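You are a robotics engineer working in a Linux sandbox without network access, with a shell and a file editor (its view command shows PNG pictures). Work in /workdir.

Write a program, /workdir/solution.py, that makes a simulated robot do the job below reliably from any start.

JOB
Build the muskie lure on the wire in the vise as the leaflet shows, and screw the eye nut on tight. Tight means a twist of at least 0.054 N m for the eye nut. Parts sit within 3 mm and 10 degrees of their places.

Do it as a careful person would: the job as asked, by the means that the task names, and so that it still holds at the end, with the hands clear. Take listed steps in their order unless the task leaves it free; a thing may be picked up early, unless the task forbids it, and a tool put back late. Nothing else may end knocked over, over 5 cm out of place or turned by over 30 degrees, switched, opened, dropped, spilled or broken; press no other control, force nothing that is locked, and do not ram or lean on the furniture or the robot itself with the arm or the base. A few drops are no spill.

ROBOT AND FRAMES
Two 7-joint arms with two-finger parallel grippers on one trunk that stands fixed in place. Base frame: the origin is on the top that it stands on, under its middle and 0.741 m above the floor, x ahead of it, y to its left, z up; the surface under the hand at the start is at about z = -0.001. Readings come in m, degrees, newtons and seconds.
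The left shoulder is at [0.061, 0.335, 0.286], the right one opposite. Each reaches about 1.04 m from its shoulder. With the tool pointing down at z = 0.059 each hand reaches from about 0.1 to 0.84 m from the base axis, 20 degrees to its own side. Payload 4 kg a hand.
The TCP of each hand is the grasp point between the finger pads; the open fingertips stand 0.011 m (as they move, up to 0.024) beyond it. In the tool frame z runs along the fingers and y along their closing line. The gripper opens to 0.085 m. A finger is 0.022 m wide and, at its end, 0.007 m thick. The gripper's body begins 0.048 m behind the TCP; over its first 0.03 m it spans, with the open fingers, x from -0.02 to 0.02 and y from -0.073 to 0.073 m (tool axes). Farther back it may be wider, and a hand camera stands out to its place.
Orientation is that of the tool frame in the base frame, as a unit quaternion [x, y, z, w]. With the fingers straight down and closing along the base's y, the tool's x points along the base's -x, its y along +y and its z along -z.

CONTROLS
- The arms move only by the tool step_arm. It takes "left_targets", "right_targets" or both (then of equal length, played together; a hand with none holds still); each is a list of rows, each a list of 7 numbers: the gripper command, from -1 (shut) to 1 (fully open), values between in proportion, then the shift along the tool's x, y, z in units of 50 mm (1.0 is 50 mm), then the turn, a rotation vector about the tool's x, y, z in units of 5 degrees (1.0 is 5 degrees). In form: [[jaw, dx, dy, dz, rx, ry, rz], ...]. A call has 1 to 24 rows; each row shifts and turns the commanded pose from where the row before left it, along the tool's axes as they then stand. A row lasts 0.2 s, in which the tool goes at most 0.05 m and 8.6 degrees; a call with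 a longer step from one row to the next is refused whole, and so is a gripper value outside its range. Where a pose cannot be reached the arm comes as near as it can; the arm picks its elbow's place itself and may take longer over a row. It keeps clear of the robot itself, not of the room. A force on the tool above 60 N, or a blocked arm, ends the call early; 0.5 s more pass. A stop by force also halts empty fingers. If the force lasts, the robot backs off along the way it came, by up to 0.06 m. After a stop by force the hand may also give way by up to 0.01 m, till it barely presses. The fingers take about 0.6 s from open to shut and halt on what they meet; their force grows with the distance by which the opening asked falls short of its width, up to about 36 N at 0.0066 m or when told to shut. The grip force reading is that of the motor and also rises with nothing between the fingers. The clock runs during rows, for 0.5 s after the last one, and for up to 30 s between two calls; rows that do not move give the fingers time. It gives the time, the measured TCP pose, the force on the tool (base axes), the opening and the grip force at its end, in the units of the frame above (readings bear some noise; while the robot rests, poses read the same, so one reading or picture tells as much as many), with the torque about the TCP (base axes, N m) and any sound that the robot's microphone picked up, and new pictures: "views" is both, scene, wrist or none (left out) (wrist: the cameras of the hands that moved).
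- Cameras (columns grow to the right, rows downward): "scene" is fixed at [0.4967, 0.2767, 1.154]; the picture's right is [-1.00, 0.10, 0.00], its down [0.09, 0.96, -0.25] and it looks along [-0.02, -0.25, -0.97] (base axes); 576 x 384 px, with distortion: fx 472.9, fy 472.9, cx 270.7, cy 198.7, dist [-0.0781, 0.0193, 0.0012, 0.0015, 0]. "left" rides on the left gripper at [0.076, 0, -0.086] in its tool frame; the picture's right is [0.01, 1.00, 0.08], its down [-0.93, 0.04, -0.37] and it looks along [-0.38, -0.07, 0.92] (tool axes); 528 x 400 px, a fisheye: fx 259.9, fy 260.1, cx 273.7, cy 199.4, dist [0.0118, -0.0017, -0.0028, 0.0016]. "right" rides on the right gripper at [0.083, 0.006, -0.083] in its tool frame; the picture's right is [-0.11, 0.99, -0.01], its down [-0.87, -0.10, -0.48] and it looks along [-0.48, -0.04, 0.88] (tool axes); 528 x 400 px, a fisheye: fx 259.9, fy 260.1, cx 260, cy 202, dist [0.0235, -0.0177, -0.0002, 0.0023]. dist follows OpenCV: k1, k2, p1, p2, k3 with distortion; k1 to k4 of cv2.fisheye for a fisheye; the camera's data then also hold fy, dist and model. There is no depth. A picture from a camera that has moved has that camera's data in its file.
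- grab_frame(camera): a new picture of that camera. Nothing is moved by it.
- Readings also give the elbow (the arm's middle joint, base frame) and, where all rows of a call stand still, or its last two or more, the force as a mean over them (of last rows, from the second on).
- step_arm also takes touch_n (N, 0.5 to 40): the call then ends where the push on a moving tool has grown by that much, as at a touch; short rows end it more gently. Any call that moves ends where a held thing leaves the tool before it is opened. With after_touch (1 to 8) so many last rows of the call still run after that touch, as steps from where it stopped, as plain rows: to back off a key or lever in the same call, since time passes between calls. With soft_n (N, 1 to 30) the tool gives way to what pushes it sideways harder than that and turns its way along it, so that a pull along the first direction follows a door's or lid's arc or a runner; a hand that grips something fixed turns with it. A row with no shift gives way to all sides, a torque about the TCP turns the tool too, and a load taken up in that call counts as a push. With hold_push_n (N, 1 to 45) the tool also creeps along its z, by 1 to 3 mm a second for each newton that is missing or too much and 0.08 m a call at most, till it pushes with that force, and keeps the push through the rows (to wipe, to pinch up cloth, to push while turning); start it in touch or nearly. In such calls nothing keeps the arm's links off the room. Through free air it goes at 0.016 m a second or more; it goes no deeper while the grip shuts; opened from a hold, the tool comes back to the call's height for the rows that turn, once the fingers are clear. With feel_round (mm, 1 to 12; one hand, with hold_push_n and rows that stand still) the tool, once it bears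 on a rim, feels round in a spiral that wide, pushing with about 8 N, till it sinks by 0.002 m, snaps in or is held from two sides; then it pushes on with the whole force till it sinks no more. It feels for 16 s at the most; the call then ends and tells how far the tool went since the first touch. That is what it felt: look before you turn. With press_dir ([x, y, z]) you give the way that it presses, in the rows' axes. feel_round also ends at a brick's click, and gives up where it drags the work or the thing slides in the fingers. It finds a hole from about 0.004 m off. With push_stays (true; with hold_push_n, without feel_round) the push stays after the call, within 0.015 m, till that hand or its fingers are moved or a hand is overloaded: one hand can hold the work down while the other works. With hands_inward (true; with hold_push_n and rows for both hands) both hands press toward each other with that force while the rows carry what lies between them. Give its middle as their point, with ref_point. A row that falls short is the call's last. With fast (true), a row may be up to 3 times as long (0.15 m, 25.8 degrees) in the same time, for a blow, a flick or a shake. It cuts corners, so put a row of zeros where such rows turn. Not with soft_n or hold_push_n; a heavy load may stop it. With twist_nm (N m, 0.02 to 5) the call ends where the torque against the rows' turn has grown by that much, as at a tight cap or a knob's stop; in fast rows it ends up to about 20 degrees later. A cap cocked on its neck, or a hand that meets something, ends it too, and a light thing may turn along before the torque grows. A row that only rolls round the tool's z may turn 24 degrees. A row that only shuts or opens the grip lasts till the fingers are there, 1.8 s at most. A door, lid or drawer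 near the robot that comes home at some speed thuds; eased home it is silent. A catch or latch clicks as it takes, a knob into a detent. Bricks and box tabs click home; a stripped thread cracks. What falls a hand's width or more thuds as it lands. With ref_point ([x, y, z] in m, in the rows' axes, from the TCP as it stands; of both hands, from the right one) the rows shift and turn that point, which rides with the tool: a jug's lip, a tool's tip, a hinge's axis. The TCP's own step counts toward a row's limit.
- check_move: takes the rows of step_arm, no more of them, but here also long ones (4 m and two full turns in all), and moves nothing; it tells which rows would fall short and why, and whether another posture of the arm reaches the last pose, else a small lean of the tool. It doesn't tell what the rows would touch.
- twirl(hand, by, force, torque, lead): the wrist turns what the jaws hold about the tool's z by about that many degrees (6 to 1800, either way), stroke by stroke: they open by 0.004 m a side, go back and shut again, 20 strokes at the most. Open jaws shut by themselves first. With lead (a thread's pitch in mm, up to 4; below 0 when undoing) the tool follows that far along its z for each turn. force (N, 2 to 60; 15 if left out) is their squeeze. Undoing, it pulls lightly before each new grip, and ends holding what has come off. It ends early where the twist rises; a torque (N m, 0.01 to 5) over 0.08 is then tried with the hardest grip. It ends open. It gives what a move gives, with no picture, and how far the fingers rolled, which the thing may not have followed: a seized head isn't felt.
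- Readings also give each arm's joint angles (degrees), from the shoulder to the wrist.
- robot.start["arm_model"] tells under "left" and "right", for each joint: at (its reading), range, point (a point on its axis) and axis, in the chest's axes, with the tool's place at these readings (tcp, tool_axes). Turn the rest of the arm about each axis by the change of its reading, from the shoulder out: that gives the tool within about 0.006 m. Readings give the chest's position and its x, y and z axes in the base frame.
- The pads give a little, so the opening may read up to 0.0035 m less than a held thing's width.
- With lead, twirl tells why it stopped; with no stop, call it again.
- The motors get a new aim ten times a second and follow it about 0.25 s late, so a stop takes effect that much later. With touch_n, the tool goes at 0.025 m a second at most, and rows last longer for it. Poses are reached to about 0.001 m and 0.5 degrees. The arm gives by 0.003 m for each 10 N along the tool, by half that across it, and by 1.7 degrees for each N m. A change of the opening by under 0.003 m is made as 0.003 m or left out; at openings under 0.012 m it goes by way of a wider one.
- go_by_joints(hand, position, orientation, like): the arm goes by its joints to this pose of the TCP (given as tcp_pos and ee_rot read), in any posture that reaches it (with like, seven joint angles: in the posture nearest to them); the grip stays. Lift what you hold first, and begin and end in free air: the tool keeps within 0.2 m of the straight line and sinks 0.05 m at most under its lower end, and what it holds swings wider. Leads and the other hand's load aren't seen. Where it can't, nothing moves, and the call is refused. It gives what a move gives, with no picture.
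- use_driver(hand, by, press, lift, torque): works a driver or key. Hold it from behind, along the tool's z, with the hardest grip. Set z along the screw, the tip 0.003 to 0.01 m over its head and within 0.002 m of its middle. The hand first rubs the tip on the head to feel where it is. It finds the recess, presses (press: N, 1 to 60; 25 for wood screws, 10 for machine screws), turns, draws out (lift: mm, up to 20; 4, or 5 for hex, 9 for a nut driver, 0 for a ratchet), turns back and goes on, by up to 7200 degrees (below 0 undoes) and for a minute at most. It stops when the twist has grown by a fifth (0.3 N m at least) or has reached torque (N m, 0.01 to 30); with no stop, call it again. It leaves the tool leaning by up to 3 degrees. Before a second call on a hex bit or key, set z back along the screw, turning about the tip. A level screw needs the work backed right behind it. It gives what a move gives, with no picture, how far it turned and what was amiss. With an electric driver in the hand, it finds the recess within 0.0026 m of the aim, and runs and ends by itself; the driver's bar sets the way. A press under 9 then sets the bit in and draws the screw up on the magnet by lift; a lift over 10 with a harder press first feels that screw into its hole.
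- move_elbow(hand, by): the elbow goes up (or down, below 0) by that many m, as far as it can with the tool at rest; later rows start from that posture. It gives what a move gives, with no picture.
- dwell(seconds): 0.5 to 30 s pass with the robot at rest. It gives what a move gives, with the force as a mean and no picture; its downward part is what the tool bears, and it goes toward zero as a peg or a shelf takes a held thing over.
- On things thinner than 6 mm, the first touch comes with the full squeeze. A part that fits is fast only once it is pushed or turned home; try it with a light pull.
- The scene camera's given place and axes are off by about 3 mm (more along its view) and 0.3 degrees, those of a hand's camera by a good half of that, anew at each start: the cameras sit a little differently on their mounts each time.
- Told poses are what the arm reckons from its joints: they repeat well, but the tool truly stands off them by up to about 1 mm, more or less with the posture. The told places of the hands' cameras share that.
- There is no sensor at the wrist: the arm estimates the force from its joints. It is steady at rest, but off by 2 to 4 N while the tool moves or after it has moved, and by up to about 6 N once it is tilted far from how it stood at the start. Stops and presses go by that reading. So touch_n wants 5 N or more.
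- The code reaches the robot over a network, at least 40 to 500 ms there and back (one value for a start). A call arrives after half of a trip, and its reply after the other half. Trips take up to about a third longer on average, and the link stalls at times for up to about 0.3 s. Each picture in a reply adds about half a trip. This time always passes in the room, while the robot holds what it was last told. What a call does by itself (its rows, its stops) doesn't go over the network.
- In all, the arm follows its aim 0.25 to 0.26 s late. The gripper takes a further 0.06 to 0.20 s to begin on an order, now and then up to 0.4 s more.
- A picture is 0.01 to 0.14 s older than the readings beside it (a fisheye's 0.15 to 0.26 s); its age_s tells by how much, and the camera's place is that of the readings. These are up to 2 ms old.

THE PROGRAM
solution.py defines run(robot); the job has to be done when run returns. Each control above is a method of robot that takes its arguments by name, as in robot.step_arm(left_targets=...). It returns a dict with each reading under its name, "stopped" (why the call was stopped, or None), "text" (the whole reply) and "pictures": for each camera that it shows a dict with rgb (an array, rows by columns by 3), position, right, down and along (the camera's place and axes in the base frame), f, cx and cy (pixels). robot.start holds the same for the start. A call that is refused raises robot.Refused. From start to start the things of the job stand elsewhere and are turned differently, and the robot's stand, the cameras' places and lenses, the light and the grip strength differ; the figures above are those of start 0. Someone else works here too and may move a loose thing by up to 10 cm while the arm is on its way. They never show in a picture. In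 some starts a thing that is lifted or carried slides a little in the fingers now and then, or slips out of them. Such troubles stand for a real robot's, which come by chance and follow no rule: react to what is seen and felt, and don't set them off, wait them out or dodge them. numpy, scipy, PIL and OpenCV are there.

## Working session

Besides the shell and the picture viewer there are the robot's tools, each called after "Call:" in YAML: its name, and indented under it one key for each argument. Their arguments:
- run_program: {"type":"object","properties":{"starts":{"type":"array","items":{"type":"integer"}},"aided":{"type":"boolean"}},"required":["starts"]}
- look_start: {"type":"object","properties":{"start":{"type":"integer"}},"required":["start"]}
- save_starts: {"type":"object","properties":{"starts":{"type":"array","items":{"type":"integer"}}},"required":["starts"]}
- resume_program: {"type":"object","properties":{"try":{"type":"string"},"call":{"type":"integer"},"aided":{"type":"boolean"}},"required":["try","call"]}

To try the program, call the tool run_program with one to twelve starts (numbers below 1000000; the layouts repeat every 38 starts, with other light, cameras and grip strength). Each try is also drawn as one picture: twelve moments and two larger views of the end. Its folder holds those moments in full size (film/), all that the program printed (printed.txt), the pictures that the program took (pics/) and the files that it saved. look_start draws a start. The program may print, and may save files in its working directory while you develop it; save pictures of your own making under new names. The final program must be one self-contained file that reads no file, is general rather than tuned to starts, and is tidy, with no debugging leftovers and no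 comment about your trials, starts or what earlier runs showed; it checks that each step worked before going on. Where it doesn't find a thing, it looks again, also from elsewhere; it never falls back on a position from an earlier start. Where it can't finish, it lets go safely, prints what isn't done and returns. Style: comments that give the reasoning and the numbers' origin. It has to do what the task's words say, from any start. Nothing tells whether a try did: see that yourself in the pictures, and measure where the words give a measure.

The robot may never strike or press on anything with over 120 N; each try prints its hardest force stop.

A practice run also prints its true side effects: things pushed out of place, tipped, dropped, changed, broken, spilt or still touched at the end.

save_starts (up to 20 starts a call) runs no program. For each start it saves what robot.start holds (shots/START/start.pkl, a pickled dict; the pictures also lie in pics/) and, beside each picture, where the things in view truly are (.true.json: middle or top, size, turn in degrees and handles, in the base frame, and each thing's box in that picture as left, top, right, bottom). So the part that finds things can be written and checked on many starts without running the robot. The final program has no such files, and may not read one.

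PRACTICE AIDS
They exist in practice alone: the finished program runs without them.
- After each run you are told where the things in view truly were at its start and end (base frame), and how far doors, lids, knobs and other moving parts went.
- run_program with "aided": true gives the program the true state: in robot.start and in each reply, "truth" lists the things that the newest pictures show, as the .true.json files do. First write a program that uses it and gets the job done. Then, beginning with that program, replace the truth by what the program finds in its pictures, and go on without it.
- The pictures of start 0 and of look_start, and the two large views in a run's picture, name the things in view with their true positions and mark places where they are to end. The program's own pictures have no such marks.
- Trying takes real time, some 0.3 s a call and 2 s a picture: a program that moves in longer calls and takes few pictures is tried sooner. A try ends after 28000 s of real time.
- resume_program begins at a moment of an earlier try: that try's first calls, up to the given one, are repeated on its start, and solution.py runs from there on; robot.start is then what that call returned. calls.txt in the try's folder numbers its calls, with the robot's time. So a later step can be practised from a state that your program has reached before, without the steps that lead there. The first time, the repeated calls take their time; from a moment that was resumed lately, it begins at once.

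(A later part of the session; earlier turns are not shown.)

View /workdir/view/a.png

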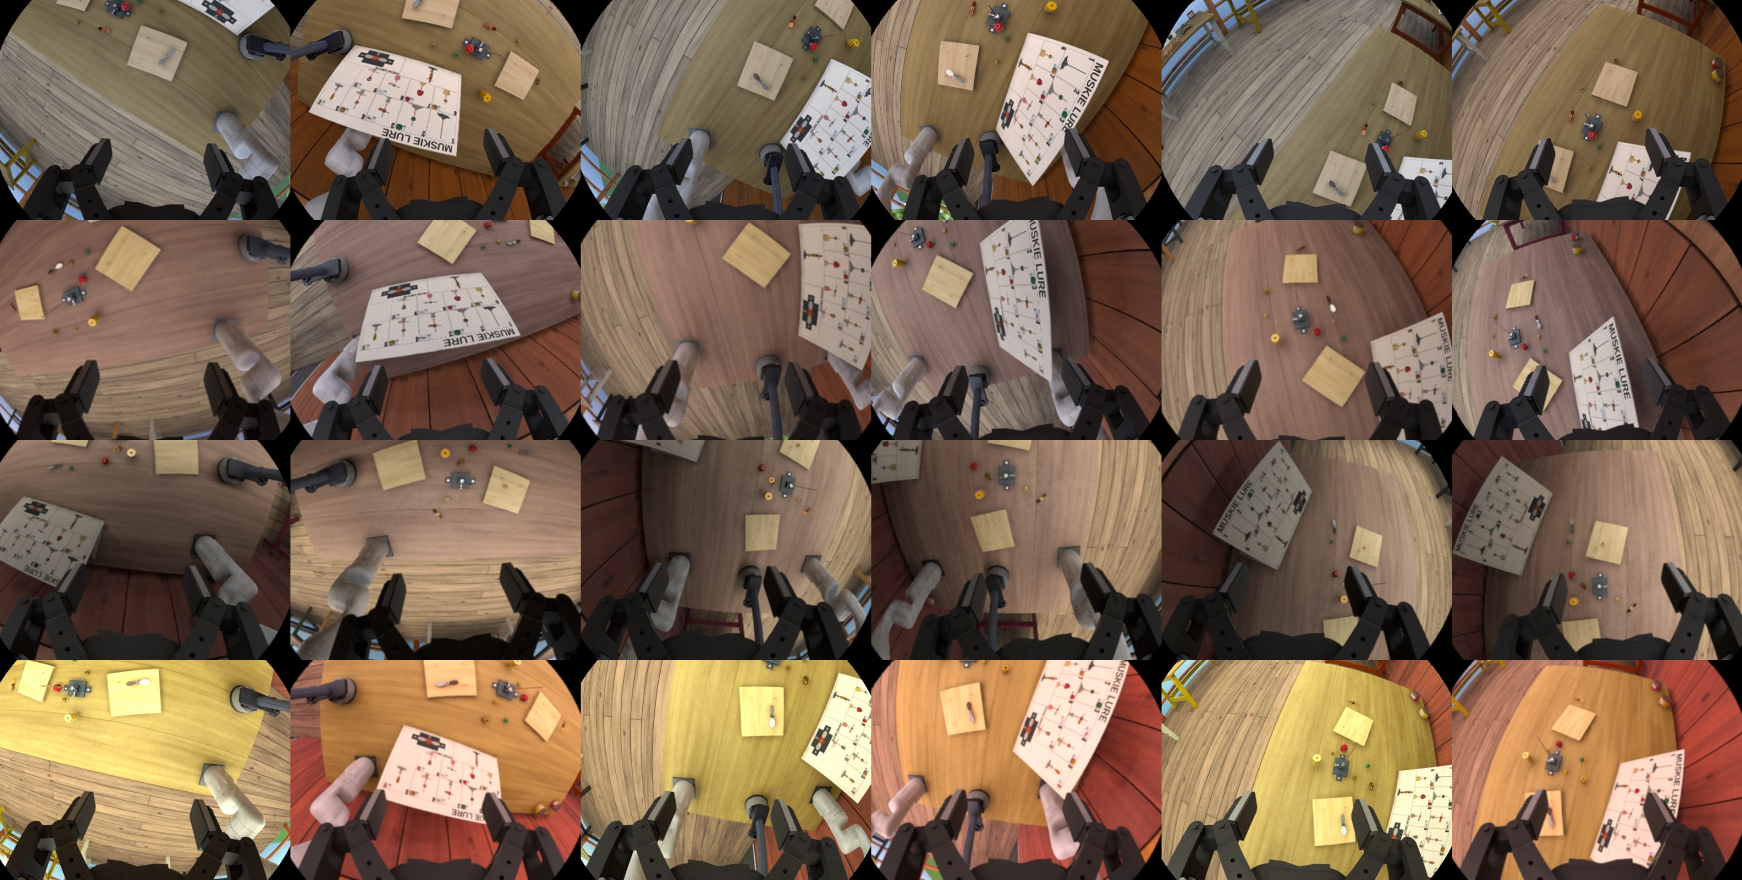

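```bash
cd /workdir && ls dev runs && cat dev/kin.py dev/base0.py dev/cam.py dev/truth.py dev/mont.py dev/e8.py
```

```text
dev:
base0.py
cam.py
e1.py
e2.py
e3.py
e4.py
e5.py
e6.py
e7.py
e8.py
grid.py
kin.py
last.sh
mont.py
t2.py
t3.py
truth.py

runs:
003_start9
004_start9
005_start9
006_start9
007_start9
008_start9
009_start9
010_start9
011_start9
012_start9
013_start9
014_start0
014_start15
014_start3
014_start6
import numpy as np
SIGNS={'left':np.array([-1,1,1,1,1,1,1.]),'right':np.array([1,1,-1,1,-1,1,-1.])}
SH={'left':np.array([0.06,0.33,0.2859]),'right':np.array([0.06,-0.33,0.2859])}
LIM=np.array([[-175,175],[-126,126],[-175,175],[2,145],[-175,175],[-117,117],[-175,175.]])
L1,L2,L3,OA,OB=0.42076,0.31436,0.3096,0.01175,0.01275
OFF={'left':(-OA,OB),'right':(OA,-OB)}
def rz(a):
    c,s=np.cos(a),np.sin(a);M=np.zeros(np.shape(a)+(3,3));M[...,0,0]=M[...,1,1]=c;M[...,1,0]=s;M[...,0,1]=-s;M[...,2,2]=1;return M
def ry(a):
    c,s=np.cos(a),np.sin(a);M=np.zeros(np.shape(a)+(3,3));M[...,0,0]=M[...,2,2]=c;M[...,0,2]=s;M[...,2,0]=-s;M[...,1,1]=1;return M
def fk(h,q):
    t=np.radians(q)*SIGNS[h]; OA,OB=OFF[h]
    R=rz(t[...,0]); S=SH[h]-OA*R[...,1]
    R=R@ry(t[...,1])@rz(t[...,2]); E=S+L1*R[...,2]
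    R=R@ry(t[...,3]); W=E-OB*R[...,1]+L2*R[...,2]
    R=R@rz(t[...,4])@ry(t[...,5])@rz(t[...,6]+np.pi)
    return W+L3*R[...,2],R,E,W
def ik(h,p,R,dl=np.array([0,6,-6,14,-14,25,-25,40,-40,60,-60.])):
    W=p-L3*R[:,2]-SH[h]; OA,OB=OFF[h]
    t1=np.arctan2(W[1],W[0])+np.arcsin(min(1,(OA+OB)/np.hypot(*W[:2])))+np.radians(dl)
    v=W@rz(t1)+[0,OA,0]
    with np.errstate(invalid='ignore'):
        t2=np.arctan2(v[:,0],v[:,2])-np.arccos(((v*v).sum(1)+L1**2-L2**2-OB**2)/(2*L1*np.hypot(v[:,0],v[:,2])))
        u=np.einsum('ni,nij->nj',v,ry(t2))-[0,0,L1]
        t4=np.arccos(u[:,2]/L2)
    t3=np.arctan2(u[:,1],u[:,0])-np.arctan2(-OB,L2*np.sin(t4))
    M=(rz(t1)@ry(t2)@rz(t3)@ry(t4)).transpose(0,2,1)@R
    out=[]
    for s in(1,-1):
        t6=s*np.arccos(np.clip(M[:,2,2],-1,1));t5=np.arctan2(s*M[:,1,2],s*M[:,0,2]);t7=np.arctan2(s*M[:,2,1],-s*M[:,2,0])-np.pi
        out.append(np.stack([t1,t2,t3,t4,t5,t6,t7],1))
    q=(np.degrees(np.concatenate(out))*SIGNS[h]+180)%360-180
    m=np.minimum(q-LIM[:,0],LIM[:,1]-q).min(1)
    sc=np.minimum(m,20)-0.1*np.abs(np.tile(dl,2))-0.02*np.abs(q[:,4]); ok=m>2
    return q[ok][np.argsort(-sc[ok])]
import numpy as np, cv2, pickle, time
from scipy.spatial.transform import Rotation as Rot
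def unit(v):
    v=np.asarray(v,float); return v/np.linalg.norm(v)
def tool_axes(yaw,tilt=0.):
    """yaw: heading (deg) of the tool's x (camera side) when upright; tilt>0: fingers point toward that heading, camera on top."""
    R0=np.array([[1,0,0],[0,-1,0],[0,0,-1.]])
    return Rot.from_euler('z',yaw,degrees=True).as_matrix()@R0@Rot.from_euler('y',tilt,degrees=True).as_matrix()
class Bot:
    def __init__(s,robot):
        s.r=robot; s.last=robot.start; s.jaw={h:min(1,s.last[h+'_opening']/0.085*2-1) if s.last[h+'_grip_force']<5 else -1 for h in('left','right')}; s.log=[]; s.cmd={h:s.pose(h) for h in('left','right')}
        s.note(robot.start,'start')
    def note(s,rep,tag):
        s.log.append((tag,rep))
        if 'left_tcp_pos' in rep: s.last=rep
        ex={k:v for k,v in rep.items() if not k.startswith(('left_','right_','chest','left joints','right joints','stopped in')) and k not in('stopped','text','time','pictures','truth','arm_model','taken')}
        if ex: print('   EXTRA',ex)
        if rep.get('stopped'): print('STOP',tag,rep['stopped'])
        return rep
    def pose(s,h):
        return np.array(s.last[h+'_tcp_pos']),Rot.from_quat(s.last[h+'_ee_rot']).as_matrix()
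    def rows(s,h,p,R,jaw=None,step=0.04,ang=8.,frm=None):
        p0,R0=frm or s.cmd[h]
        if R is None: R=R0
        p=np.asarray(p,float)
        rv=Rot.from_matrix(R0.T@R).as_rotvec()
        n=max(1,int(np.ceil(max(np.linalg.norm(p-p0)/step,np.degrees(np.linalg.norm(rv))/ang))))
        out=[]
        for k in range(n):
            Rk=R0@Rot.from_rotvec(rv*k/n).as_matrix()
            out.append([s.jaw[h] if jaw is None else jaw,*(Rk.T@(p-p0)/n/0.05),*(np.degrees(rv)/n/5)])
        return [[float(x) for x in r] for r in out]
    def move(s,h,p,R=None,step=0.04,ang=8.,**kw):
        rows=s.rows(h,p,R,step=step,ang=ang)
        for i in range(0,len(rows),24):
            t=time.time()
            rep=s.note(s.r.step_arm(**{h+'_targets':rows[i:i+24]},**kw),'move')
            if rep['stopped']: break
        q,Q=s.pose(h)
        s.cmd[h]=(q,Q) if rep['stopped'] or np.linalg.norm(q-p)>0.008 else (np.array(p,float),s.cmd[h][1] if R is None else R)
        print('move',h,np.round(p,4),'err',np.round((q-p)*1000,1),'' if R is None else np.round(np.degrees(Rot.from_matrix(R.T@Q).as_rotvec()),2),'J',rep[h+'_joint angles'],'F',rep[h+'_contact_force'],rep[h+'_moment'],'t',rep['time'],'real %.1f'%(time.time()-t))
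        return rep
    def go(s,h,p,R,like=None):
        t=time.time()
        if like is None:
            Q=ik(h,np.array(p),R); like=Q[0]
        rep=s.note(s.r.go_by_joints(hand=h,position=[float(x) for x in p],orientation=Rot.from_matrix(R).as_quat().tolist(),like=[float(x) for x in like]),'go')
        s.cmd[h]=(np.array(p,float),R); q,Q=s.pose(h)
        print('go',h,np.round(p,4),'err',np.round((q-p)*1000,1),'like',np.round(like),'got',rep[h+'_joint angles'],'t',rep['time'],'real %.1f'%(time.time()-t))
        return rep
    def gos(b,h,p,R,q1=None):
        if q1 is None: q1=ik(h,np.array(p),R)[0]
        q0=np.array(b.last[h+'_joint angles']); n=int(np.abs(q1-q0).max()/2)+1
        rows=[]; frm=b.cmd[h]; k=0
        while k<n:
            m=k+1
            while m<n and len(b.rows(h,*fk(h,q0+(q1-q0)*(m+1)/n)[:2],frm=frm))==1 and m-k<4: m+=1
            to=fk(h,q0+(q1-q0)*m/n)[:2] if m<n else (np.array(p,float),R); rows+=b.rows(h,*to,frm=frm); frm=to; k=m
        for i in range(0,len(rows),24):
            r=b.note(b.r.step_arm(**{h+'_targets':rows[i:i+24]}),'j')
            if r['stopped']: frm=b.pose(h); break
        b.cmd[h]=frm if np.linalg.norm(b.pose(h)[0]-frm[0])<0.008 else b.pose(h)
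        print('gos',h,len(rows),q1.round(),r[h+'_joint angles'],np.round((b.pose(h)[0]-p)*1000,1),r['time'])
    def grip(s,h,w,n=1):
        s.jaw[h]=float(np.clip(w/0.085*2-1,-1,1))
        rep=s.note(s.r.step_arm(**{h+'_targets':[[s.jaw[h],0,0,0,0,0,0]]*n}),'grip')
        print('grip',h,w,rep[h+'_opening'],rep[h+'_grip_force'],rep[h+'_tcp_pos'],'F',rep[h+'_contact_force'],'t',rep['time'])
        return rep
    def shot(s,c,tag=''):
        t=time.time()
        rep=s.note(s.r.grab_frame(camera=c),'shot '+tag)
        print('shot',c,tag,len(s.log)-1,'real %.1f'%(time.time()-t))
        return rep
    def save(s):
        pickle.dump(s.log,open('log.pkl','wb'))
def find(rep,name):
    return [t for t in rep.get('truth',[]) if t['name']==name]

def show(rep,*names):
    for t in rep.get('truth',[]):
        if any(n in t['name'] for n in names): print('   TRUE',t['name'],t['centre'],t['yaw'],t['tilt'],t['foot_top_z'],{k:v for k,v in t.items() if k not in('name','centre','yaw','tilt','foot_top_z','size','box')})
import numpy as np, cv2, json, pickle
class Cam:
    def __init__(s,d,rgb=None):
        s.rgb=d['rgb'] if rgb is None else rgb
        s.p=np.array(d['position'],float)
        M=np.array([d['right'],d['down'],d['along']],float)
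        U,_,Vt=np.linalg.svd(M); s.R=U@Vt
        s.f=np.array([d['f'],d.get('fy',d['f'])]); s.c=np.array([d['cx'],d['cy']]); s.k=np.array(d.get('dist',[0]*5),float); s.fish=d.get('model')=='fisheye'
    def project(s,P):
        Q=(np.asarray(P,float)-s.p)@s.R.T
        if s.fish:
            r=np.hypot(Q[...,0],Q[...,1])+1e-12; t=np.arctan2(r,Q[...,2]); t2=t*t
            d=t*(1+t2*(s.k[0]+t2*(s.k[1]+t2*(s.k[2]+t2*s.k[3]))))
            return Q[...,:2]*(d/r)[...,None]*s.f+s.c
        x,y=Q[...,0]/Q[...,2],Q[...,1]/Q[...,2]; r2=x*x+y*y; k=s.k
        g=1+r2*(k[0]+r2*(k[1]+r2*k[4]))
        return np.stack([x*g+2*k[2]*x*y+k[3]*(r2+2*x*x),y*g+k[2]*(r2+2*y*y)+2*k[3]*x*y],-1)*s.f+s.c
    def ray(s,uv):
        uv=np.asarray(uv,float)
        m=(uv-s.c)/s.f
        if s.fish:
            d=np.linalg.norm(m,axis=-1)+1e-12; t=d.copy()
            for _ in range(8):
                t2=t*t; t=d/(1+t2*(s.k[0]+t2*(s.k[1]+t2*(s.k[2]+t2*s.k[3]))))
            v=np.concatenate([m*(np.sin(t)/d)[...,None],np.cos(t)[...,None]],-1)
        else:
            u=cv2.undistortPoints(m.reshape(-1,1,2),np.eye(3),s.k).reshape(m.shape)
            v=np.concatenate([u,np.ones_like(u[...,:1])],-1); v/=np.linalg.norm(v,axis=-1,keepdims=True)
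        return v@s.R
    def sample(s,P,interp=cv2.INTER_CUBIC):
        uv=s.project(P).astype(np.float32)
        return cv2.remap(s.rgb,uv[...,0],uv[...,1],interp)
    def zoom(s,P,half,n=300,up=(0,0,1)):
        P=np.asarray(P,float); a=P-s.p; a/=np.linalg.norm(a)
        r=np.cross(a,up); r/=np.linalg.norm(r); d=np.cross(a,r)
        g=np.linspace(-half,half,n)
        return s.sample(P+g[None,:,None]*r+g[:,None,None]*d)
def load(path):
    path=path[:-4] if path.endswith('.png') else path
    return Cam(json.load(open(path+'.json')),cv2.imread(path+'.png')[...,::-1].copy())
def tri(cams,uvs):
    A=np.zeros((3,3));b=np.zeros(3)
    for c,uv in zip(cams,uvs):
        d=c.ray(uv); M=np.eye(3)-np.outer(d,d); A+=M; b+=M@c.p
    return np.linalg.solve(A,b)
def gam(im,g=0.7):
    return (255*(im/255.)**g).astype(np.uint8)[...,::-1].copy()
import json,glob,numpy as np
def things(s):
    out={}
    for c in ['scene','left','right']:
        for t in json.load(open(f'/workdir/shots/{s}/pics/000_{c}.true.json'))['things']:
            out[(t['name'],tuple(t.get('centre',t.get('top',[]))))]=t
    return sorted(out.values(),key=lambda t:t['name'])
if __name__=='__main__':
    import sys
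    for s in range(int(sys.argv[1]),int(sys.argv[2])):
        print('---',s)
        for t in things(s):
            print('  ',t['name'],{k:v for k,v in t.items() if k not in('name','box')}.values().__repr__()[13:-2])
import cv2,numpy as np,sys
def mont(ims,cols,out,scale=1):
    ims=[cv2.imread(i) if isinstance(i,str) else i for i in ims]
    h=max(i.shape[0] for i in ims); w=max(i.shape[1] for i in ims)
    rows=(len(ims)+cols-1)//cols
    M=np.zeros((rows*h,cols*w,3),np.uint8)
    for k,i in enumerate(ims):
        if i.ndim==2: i=cv2.cvtColor(i,cv2.COLOR_GRAY2BGR)
        M[k//cols*h:k//cols*h+i.shape[0],k%cols*w:k%cols*w+i.shape[1]]=i
    if scale!=1: M=cv2.resize(M,None,fx=scale,fy=scale,interpolation=cv2.INTER_CUBIC if scale>1 else cv2.INTER_AREA)
    cv2.imwrite(out,M)
if __name__=='__main__':
    mont(sys.argv[4:],int(sys.argv[2]),sys.argv[1],float(sys.argv[3]))
def run(robot):
    b=Bot(robot)
    def both(yawl,yawr,tilt,x=0.35,z=0.44):
        P={'left':([x,0.15,z],tool_axes(yawl,tilt)),'right':([x,-0.15,z],tool_axes(yawr,tilt))}
        rows={h:b.rows(h,*P[h]) for h in P}; n=max(map(len,rows.values()))
        for h in P: rows[h]+=[[b.jaw[h],0,0,0,0,0,0]]*(n+2-len(rows[h])); b.cmd[h]=(np.array(P[h][0]),P[h][1])
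        r=b.note(robot.step_arm(left_targets=rows['left'],right_targets=rows['right'],views='wrist'),'look')
    both(-90,90,0); both(0,0,0); both(0,0,45,0.42,0.44)
    b.save()
```

View /workdir/start0/pics/000_scene.png

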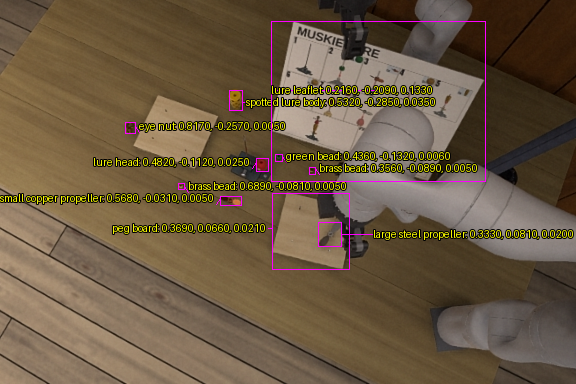

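```bash
cd /workdir && cat dev/t2.py && python dev/t2.py | head -120; ls runs/014_start0/pics runs/003_start9/pics | head -80
```

```text
from truth import *
import pickle
ab={'brass bead':'br','eye nut':'nut','green bead':'gr','large steel propeller':'st','lure head':'hd','small copper propeller':'cu','spotted lure body':'bd','lure leaflet':'LF','peg board':'PB'}
for s in range(40):
    T=things(s)
    z0=min(t['foot_top_z'][0] for t in T if t['tilt']<5)
    print(s,'z0',z0,' '.join(f"{ab.get(t['name'],t['name'])}({t['centre'][0]:.2f},{t['centre'][1]:.2f}"+(f",^{(t['foot_top_z'][0]-z0)*1000:.0f}" if t['foot_top_z'][0]-z0>0.002 else '')+(f",T{t['tilt']}" if t['tilt']>1 else '')+')' for t in T if t['name']!='peg board'))
0 z0 -0.001 br(0.69,-0.08) br(0.36,-0.09) nut(0.82,-0.26,T103) gr(0.44,-0.13) st(0.33,0.08,^15) hd(0.48,-0.11,^10) LF(0.22,-0.21) cu(0.57,-0.03) bd(0.53,-0.28)
1 z0 -0.009 br(0.19,0.21) br(0.30,0.06) nut(0.28,0.23,T103) gr(0.30,0.10) st(0.37,0.02,^14) hd(0.28,0.45,^14) LF(0.61,-0.11) cu(0.18,0.41,^14) bd(0.28,-0.15)
2 z0 -0.005 br(0.39,-0.07) br(0.22,0.05) nut(0.37,0.32,T103) gr(0.17,0.05) st(0.04,-0.13) hd(0.31,0.22,^15) LF(0.57,-0.23) cu(0.42,0.04) bd(0.24,-0.07)
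3 z0 -0.009 br(0.37,-0.17) br(0.59,-0.13,^13) nut(0.43,-0.04,T103) gr(0.61,0.01) st(0.69,-0.01) hd(0.48,0.00) cu(0.33,-0.22) bd(0.38,-0.01)
4 z0 -0.004 br(0.06,-0.16,^13) br(0.49,-0.07) nut(0.35,-0.06,T103) gr(0.61,-0.29) st(0.41,-0.10) hd(0.25,-0.22) LF(0.59,0.06) cu(0.34,-0.16) bd(0.23,-0.03)
5 z0 -0.001 br(0.45,-0.00) br(0.31,0.13) nut(0.14,0.06,T103) gr(0.59,0.23,^15) st(0.44,-0.08) hd(0.34,-0.01,T17) LF(0.40,0.49) cu(0.28,-0.24) bd(0.58,0.20,^15)
6 z0 -0.007 br(0.58,-0.04) nut(0.55,-0.12,T103) gr(0.64,-0.11) st(0.40,0.00,^14) hd(0.71,0.00) LF(0.41,-0.30) cu(1.00,-0.07) bd(0.63,0.12)
7 z0 -0.007 br(0.28,0.15,^15) br(0.16,-0.10) nut(0.18,0.04,T103) gr(0.26,0.06) st(0.33,-0.22,^15) hd(0.29,0.25) LF(0.63,-0.17) cu(0.44,0.17) bd(0.32,0.03)
8 z0 -0.005 br(0.41,-0.06) br(0.28,0.21) nut(0.52,-0.27,T103) gr(0.18,-0.02) st(0.14,-0.17) hd(0.47,-0.17) cu(0.23,-0.15) bd(0.17,-0.08)
9 z0 -0.003 br(0.16,0.16) br(0.27,-0.09,^14) nut(0.40,0.08,T103) gr(0.38,-0.12,^14) st(0.35,0.17) hd(0.38,0.40,^14) LF(0.54,-0.21) cu(0.42,0.15) bd(0.24,0.07)
10 z0 -0.008 br(0.37,-0.33) br(0.46,-0.26) nut(0.31,-0.12,T103) gr(0.59,-0.45) st(0.35,-0.25,T180) hd(0.17,-0.19) cu(0.19,-0.12) bd(0.35,-0.14)
11 z0 -0.007 br(0.57,0.13) nut(0.72,0.06,T103) gr(0.51,-0.04) st(0.61,-0.03) hd(0.92,0.20,^14) LF(0.41,-0.28) cu(0.64,0.08,^10) bd(0.52,0.15)
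12 z0 -0.005 br(0.25,0.44) nut(0.18,0.35,T103) gr(0.42,0.04) st(0.20,-0.21) hd(0.38,0.35) LF(0.57,-0.21) cu(0.21,0.13) bd(0.17,-0.09)
13 z0 -0.006 br(0.24,-0.22) br(0.39,0.02) nut(0.17,0.09,T103) gr(0.47,0.08) st(0.54,0.11) hd(0.33,0.04,T100) LF(0.61,0.33) cu(0.09,-0.05) bd(0.68,-0.08)
14 z0 -0.002 br(0.28,-0.02) br(0.35,0.09) nut(0.48,-0.08,T103) gr(0.69,0.16) st(0.58,-0.06) hd(0.15,0.03,^14) cu(0.15,-0.17) bd(0.40,-0.08)
15 z0 0.0 nut(0.77,0.35,T103) gr(0.57,0.04) st(0.71,0.09) hd(0.59,0.14) LF(0.36,-0.17) cu(1.02,0.22) bd(0.55,0.28)
16 z0 -0.002 br(0.41,0.12) nut(0.25,-0.02,^8,T103) st(0.45,-0.17) hd(0.49,-0.00) cu(0.40,-0.11) bd(0.41,0.04)
17 z0 -0.003 br(0.19,0.01) br(0.22,-0.03) nut(0.17,0.14,T103) gr(0.03,-0.19) st(0.09,0.07) hd(0.45,0.22) LF(0.34,-0.34) cu(0.12,0.20) bd(0.08,-0.15,^14)
18 z0 -0.008 br(0.38,0.02,^10) nut(0.21,-0.12,^9,T103) gr(0.30,0.07) st(0.52,-0.06) hd(0.20,0.10) cu(0.35,0.08) bd(0.33,0.13)
19 z0 -0.008 br(-0.00,0.20) br(0.18,-0.25) nut(0.11,-0.07,T88) gr(0.22,-0.37) st(0.11,0.18,^15) hd(0.27,-0.12,^15) LF(0.58,-0.15) cu(0.25,-0.02) bd(0.25,0.07)
20 z0 -0.008 br(0.41,0.14) br(0.28,0.23) nut(0.18,0.11,T103) gr(0.30,0.18) st(0.25,0.33) hd(0.21,-0.16,^15) LF(0.25,0.58) cu(0.35,0.07) bd(0.48,0.43)
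21 z0 -0.01 br(0.43,0.36) br(0.27,0.10,^10) nut(0.30,0.23,T103) gr(0.33,-0.05,^14) st(0.36,-0.16,^14) hd(0.13,0.12) LF(0.55,-0.02) cu(0.01,0.20) bd(0.29,-0.13,^14)
22 z0 -0.009 br(0.24,-0.20) br(0.30,0.06) nut(0.41,-0.00,T103) gr(0.52,0.26,^15) st(0.61,0.09) hd(0.34,0.11) LF(0.44,0.44) cu(0.07,0.12) bd(0.45,0.22,^15)
23 z0 -0.005 br(0.54,0.25) br(0.46,0.23) nut(0.57,0.17,T78) gr(0.47,-0.01) st(0.61,0.01) hd(0.75,0.04) LF(0.41,-0.20) cu(0.75,0.38) bd(0.54,0.01)
24 z0 -0.008 br(0.15,-0.30) br(0.07,0.17) nut(0.32,-0.16,T103) gr(0.23,-0.06) st(0.34,-0.05) hd(0.41,-0.21) cu(0.21,-0.23) bd(0.24,0.06,^13)
25 z0 -0.005 br(0.17,-0.04) br(0.34,-0.22,T180) nut(0.39,0.12,^10,T103) gr(0.17,-0.38) st(0.41,-0.09) hd(0.31,-0.08,T108) LF(0.45,-0.45) cu(0.15,0.03) bd(0.38,-0.17)
26 z0 -0.001 br(0.03,0.06) br(0.08,-0.15) nut(0.37,0.17,^8,T103) gr(0.10,-0.06) st(0.19,0.14) hd(0.38,0.28,^13) LF(0.58,-0.26) cu(0.22,0.37) bd(0.31,-0.31)
27 z0 -0.006 br(0.34,0.02) br(0.53,-0.05,^13) nut(0.16,-0.15,T103) gr(0.43,-0.17) st(0.53,0.16) hd(0.42,0.08) LF(0.46,0.37) cu(0.15,0.03,^13) bd(0.74,0.02)
28 z0 -0.005 br(0.67,0.19) br(0.51,0.16,^11) nut(0.72,-0.06,T103) gr(0.62,0.09) st(0.34,-0.04) hd(0.67,0.05) LF(0.43,-0.18) cu(0.58,0.22) bd(0.42,-0.01)
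29 z0 -0.005 br(0.41,0.20) br(0.07,-0.25) nut(0.27,0.19,T103) gr(0.34,-0.07) st(0.43,-0.10) hd(0.18,0.15) LF(0.59,-0.15) cu(0.35,0.09) bd(0.16,0.03)
30 z0 -0.001 br(0.71,0.04) br(0.52,0.01) nut(0.67,0.08,T103) gr(0.50,0.11) st(0.58,0.02) hd(0.80,-0.02,^14) LF(0.36,-0.19) cu(0.67,-0.02) bd(0.68,-0.08)
31 z0 -0.006 br(0.20,-0.04,^13) br(0.69,0.02) nut(0.43,-0.12,T103) gr(0.84,0.02) st(0.53,-0.13) hd(0.56,0.10) cu(0.41,0.01) bd(0.72,-0.21)
32 z0 -0.001 br(0.16,0.09) br(0.16,-0.24) nut(0.31,0.37,T103) gr(0.25,-0.21) st(0.20,0.01) hd(0.40,0.39) LF(0.62,-0.20) cu(0.27,0.13,T34) bd(0.31,-0.14,^14)
33 z0 -0.004 br(0.54,-0.17,T180) br(0.82,-0.15,^14) nut(0.42,-0.07,^9,T103) gr(0.64,-0.18,^10) st(0.66,-0.06) hd(0.56,-0.05) cu(0.62,-0.28) bd(0.88,-0.13,^14)
34 z0 -0.009 br(0.23,-0.20) br(0.75,-0.10) nut(0.14,-0.18,T103) gr(0.44,0.00) st(0.36,0.04) hd(0.28,0.06) cu(0.13,0.00,^14) bd(0.67,-0.11,^14)
35 z0 -0.008 br(0.68,-0.04,^10) br(0.74,0.08) nut(0.60,0.00,T103) gr(0.70,0.06) st(0.38,-0.07,^14) hd(0.86,0.02) LF(0.46,-0.38) cu(0.66,-0.20) bd(0.64,0.01)
36 z0 -0.005 br(0.42,0.38) br(0.38,0.19) nut(0.38,0.37,T103) gr(0.18,-0.10,^13) st(0.28,0.06) hd(0.27,0.15,T108) LF(0.51,-0.10) cu(0.33,0.23) bd(0.24,0.00,^13)
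37 z0 -0.006 br(0.56,0.02) br(0.54,-0.12) nut(0.85,0.08,^9,T103) gr(0.48,0.18) st(0.57,0.21) hd(0.69,0.08) LF(0.48,-0.33) cu(0.83,-0.06) bd(0.68,-0.06)
38 z0 -0.001 br(0.69,-0.08) br(0.36,-0.09) nut(0.82,-0.26,T103) gr(0.44,-0.13) st(0.33,0.08,^15) hd(0.48,-0.11,^10) LF(0.22,-0.21) cu(0.57,-0.03) bd(0.53,-0.28)
39 z0 -0.009 br(0.19,0.21) br(0.30,0.06) nut(0.28,0.23,T103) gr(0.30,0.10) st(0.37,0.02,^14) hd(0.28,0.45,^14) cu(0.18,0.41,^14) bd(0.28,-0.15)
runs/003_start9/pics:
000_left.json
000_left.png
000_right.json
000_right.png
000_scene.json
000_scene.png
002_left.json
002_left.png
004_left.json
004_left.png
009_left.json
009_left.png
012_left.json
012_left.png
014_left.json
014_left.png
016_left.json
016_left.png
020_left.json
020_left.png
026_left.json
026_left.png
033_right.json
033_right.png
035_right.json
035_right.png
040_right.json
040_right.png
043_right.json
043_right.png
045_right.json
045_right.png
046_scene.json
046_scene.png
047_left.json
047_left.png

runs/014_start0/pics:
000_left.json
000_left.png
000_right.json
000_right.png
000_scene.json
000_scene.png
001_left.json
001_left.png
001_right.json
001_right.png
002_left.json
002_left.png
002_right.json
002_right.png
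004_left.json
004_left.png
004_right.json
004_right.png
```

```bash
cd /workdir && python dev/mont.py view/a.png 3 1 $(ls runs/014_start0/pics/*.png | grep -v true) && python dev/truth.py 0 1
```

```text
--- 0
   brass bead [0.689, -0.081, 0.005], [0.015, 0.015, 0.011], -142.0, 0, [-0.001, 0.01]
   brass bead [0.356, -0.089, 0.005], [0.015, 0.015, 0.011], -89.0, 0, [-0.001, 0.01]
   eye nut [0.817, -0.257, 0.005], [0.023, 0.014, 0.032], -2.0, 103, [-0.006, 0.015]
   green bead [0.436, -0.132, 0.006], [0.017, 0.017, 0.014], 153.0, 0, [-0.001, 0.014]
   large steel propeller [0.333, 0.081, 0.02], [0.078, 0.018, 0.012], -137.0, 0, [0.014, 0.026]
   lure head [0.482, -0.112, 0.025], [0.031, 0.031, 0.031], 149.0, 0, [0.009, 0.04]
   lure leaflet [0.216, -0.209, 0.133], [0.424, 0.194, 0.268], 155.0, 0, [-0.001, 0.267]
   peg board [0.369, 0.066, 0.021], [0.175, 0.155, 0.043], 160.0, 0, [-0.001, 0.042]
   small copper propeller [0.568, -0.031, 0.005], [0.054, 0.015, 0.012], -23.0, 0, [-0.001, 0.012]
   spotted lure body [0.532, -0.285, 0.035], [0.031, 0.031, 0.072], -43.0, 0, [-0.001, 0.071]
```

View /workdir/view/a.png

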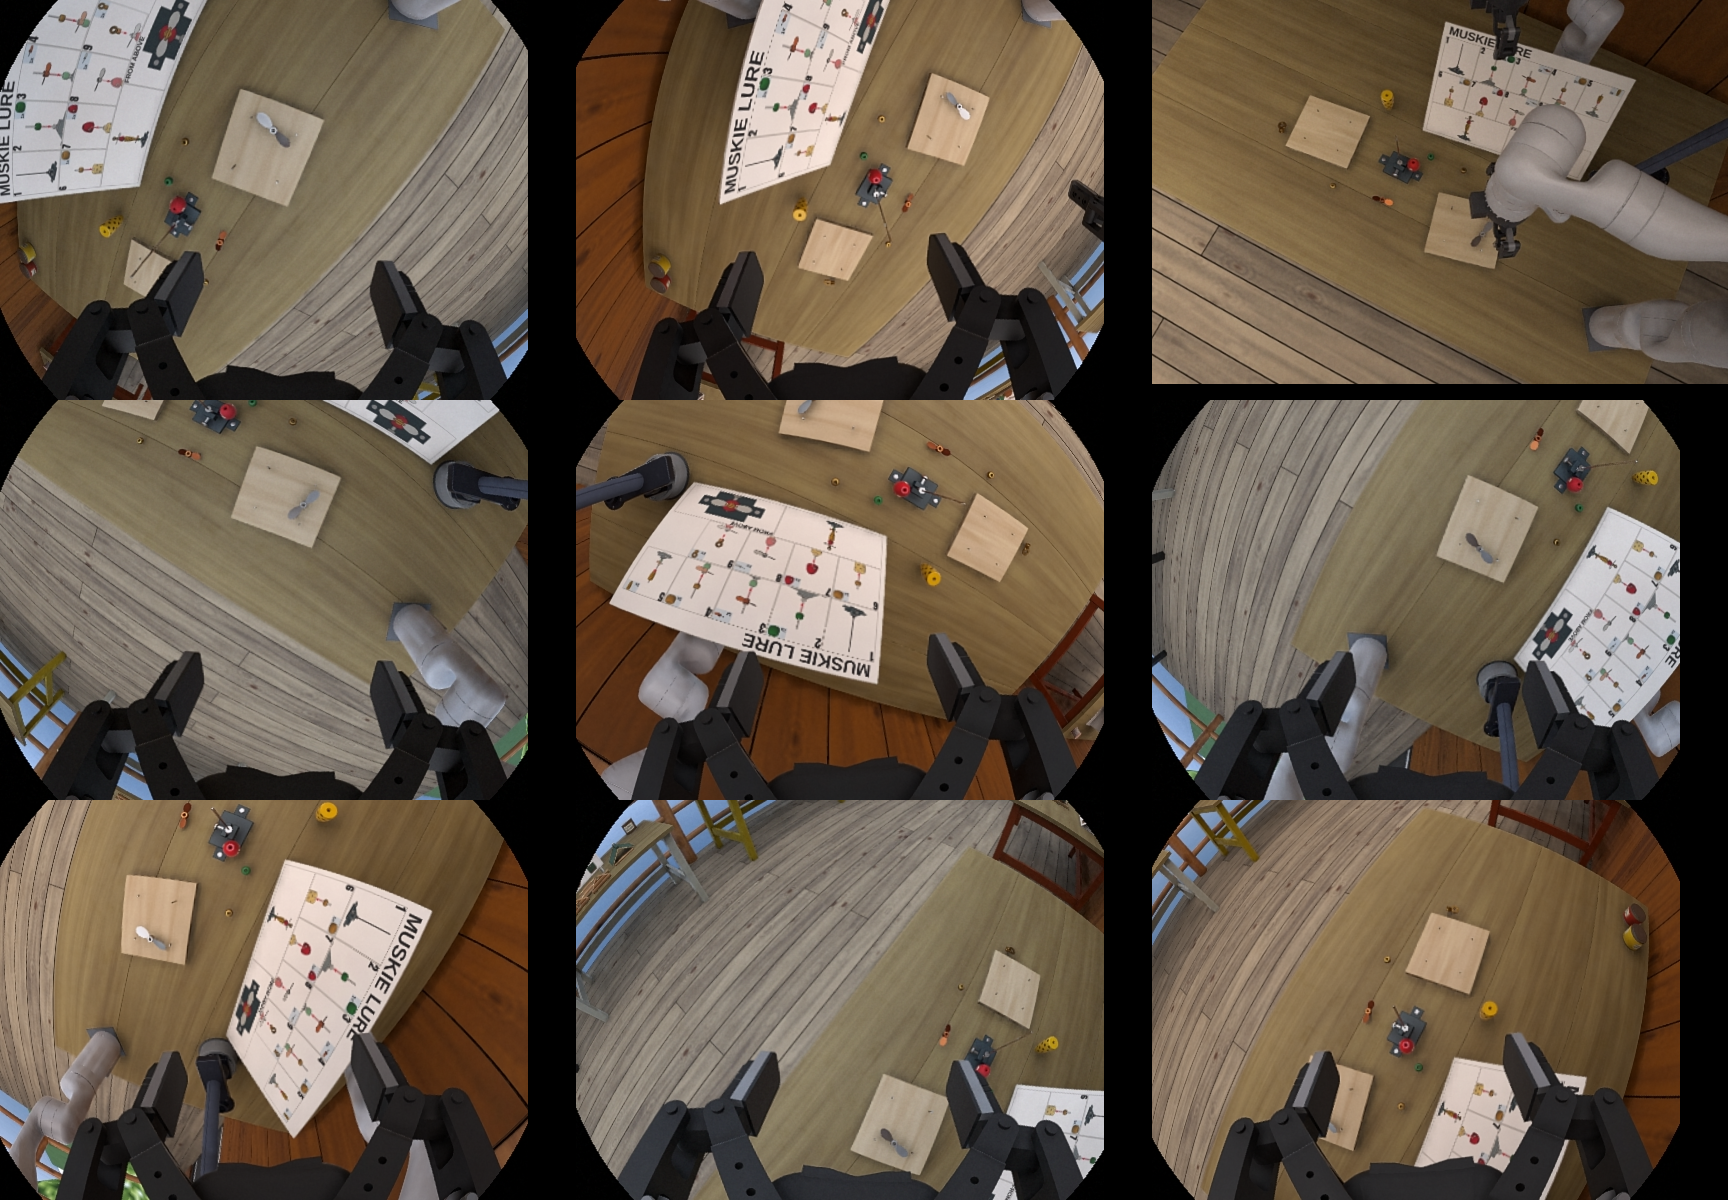

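```bash
cd /workdir && python dev/mont.py view/a.png 8 0.45 $(for s in $(seq 0 39); do echo shots/$s/pics/000_left.png; done) && python dev/mont.py view/b.png 4 0.9 $(ls runs/003_start9/pics/*.png | tail -n +4 | head -12)
```

```text
(no output)
```

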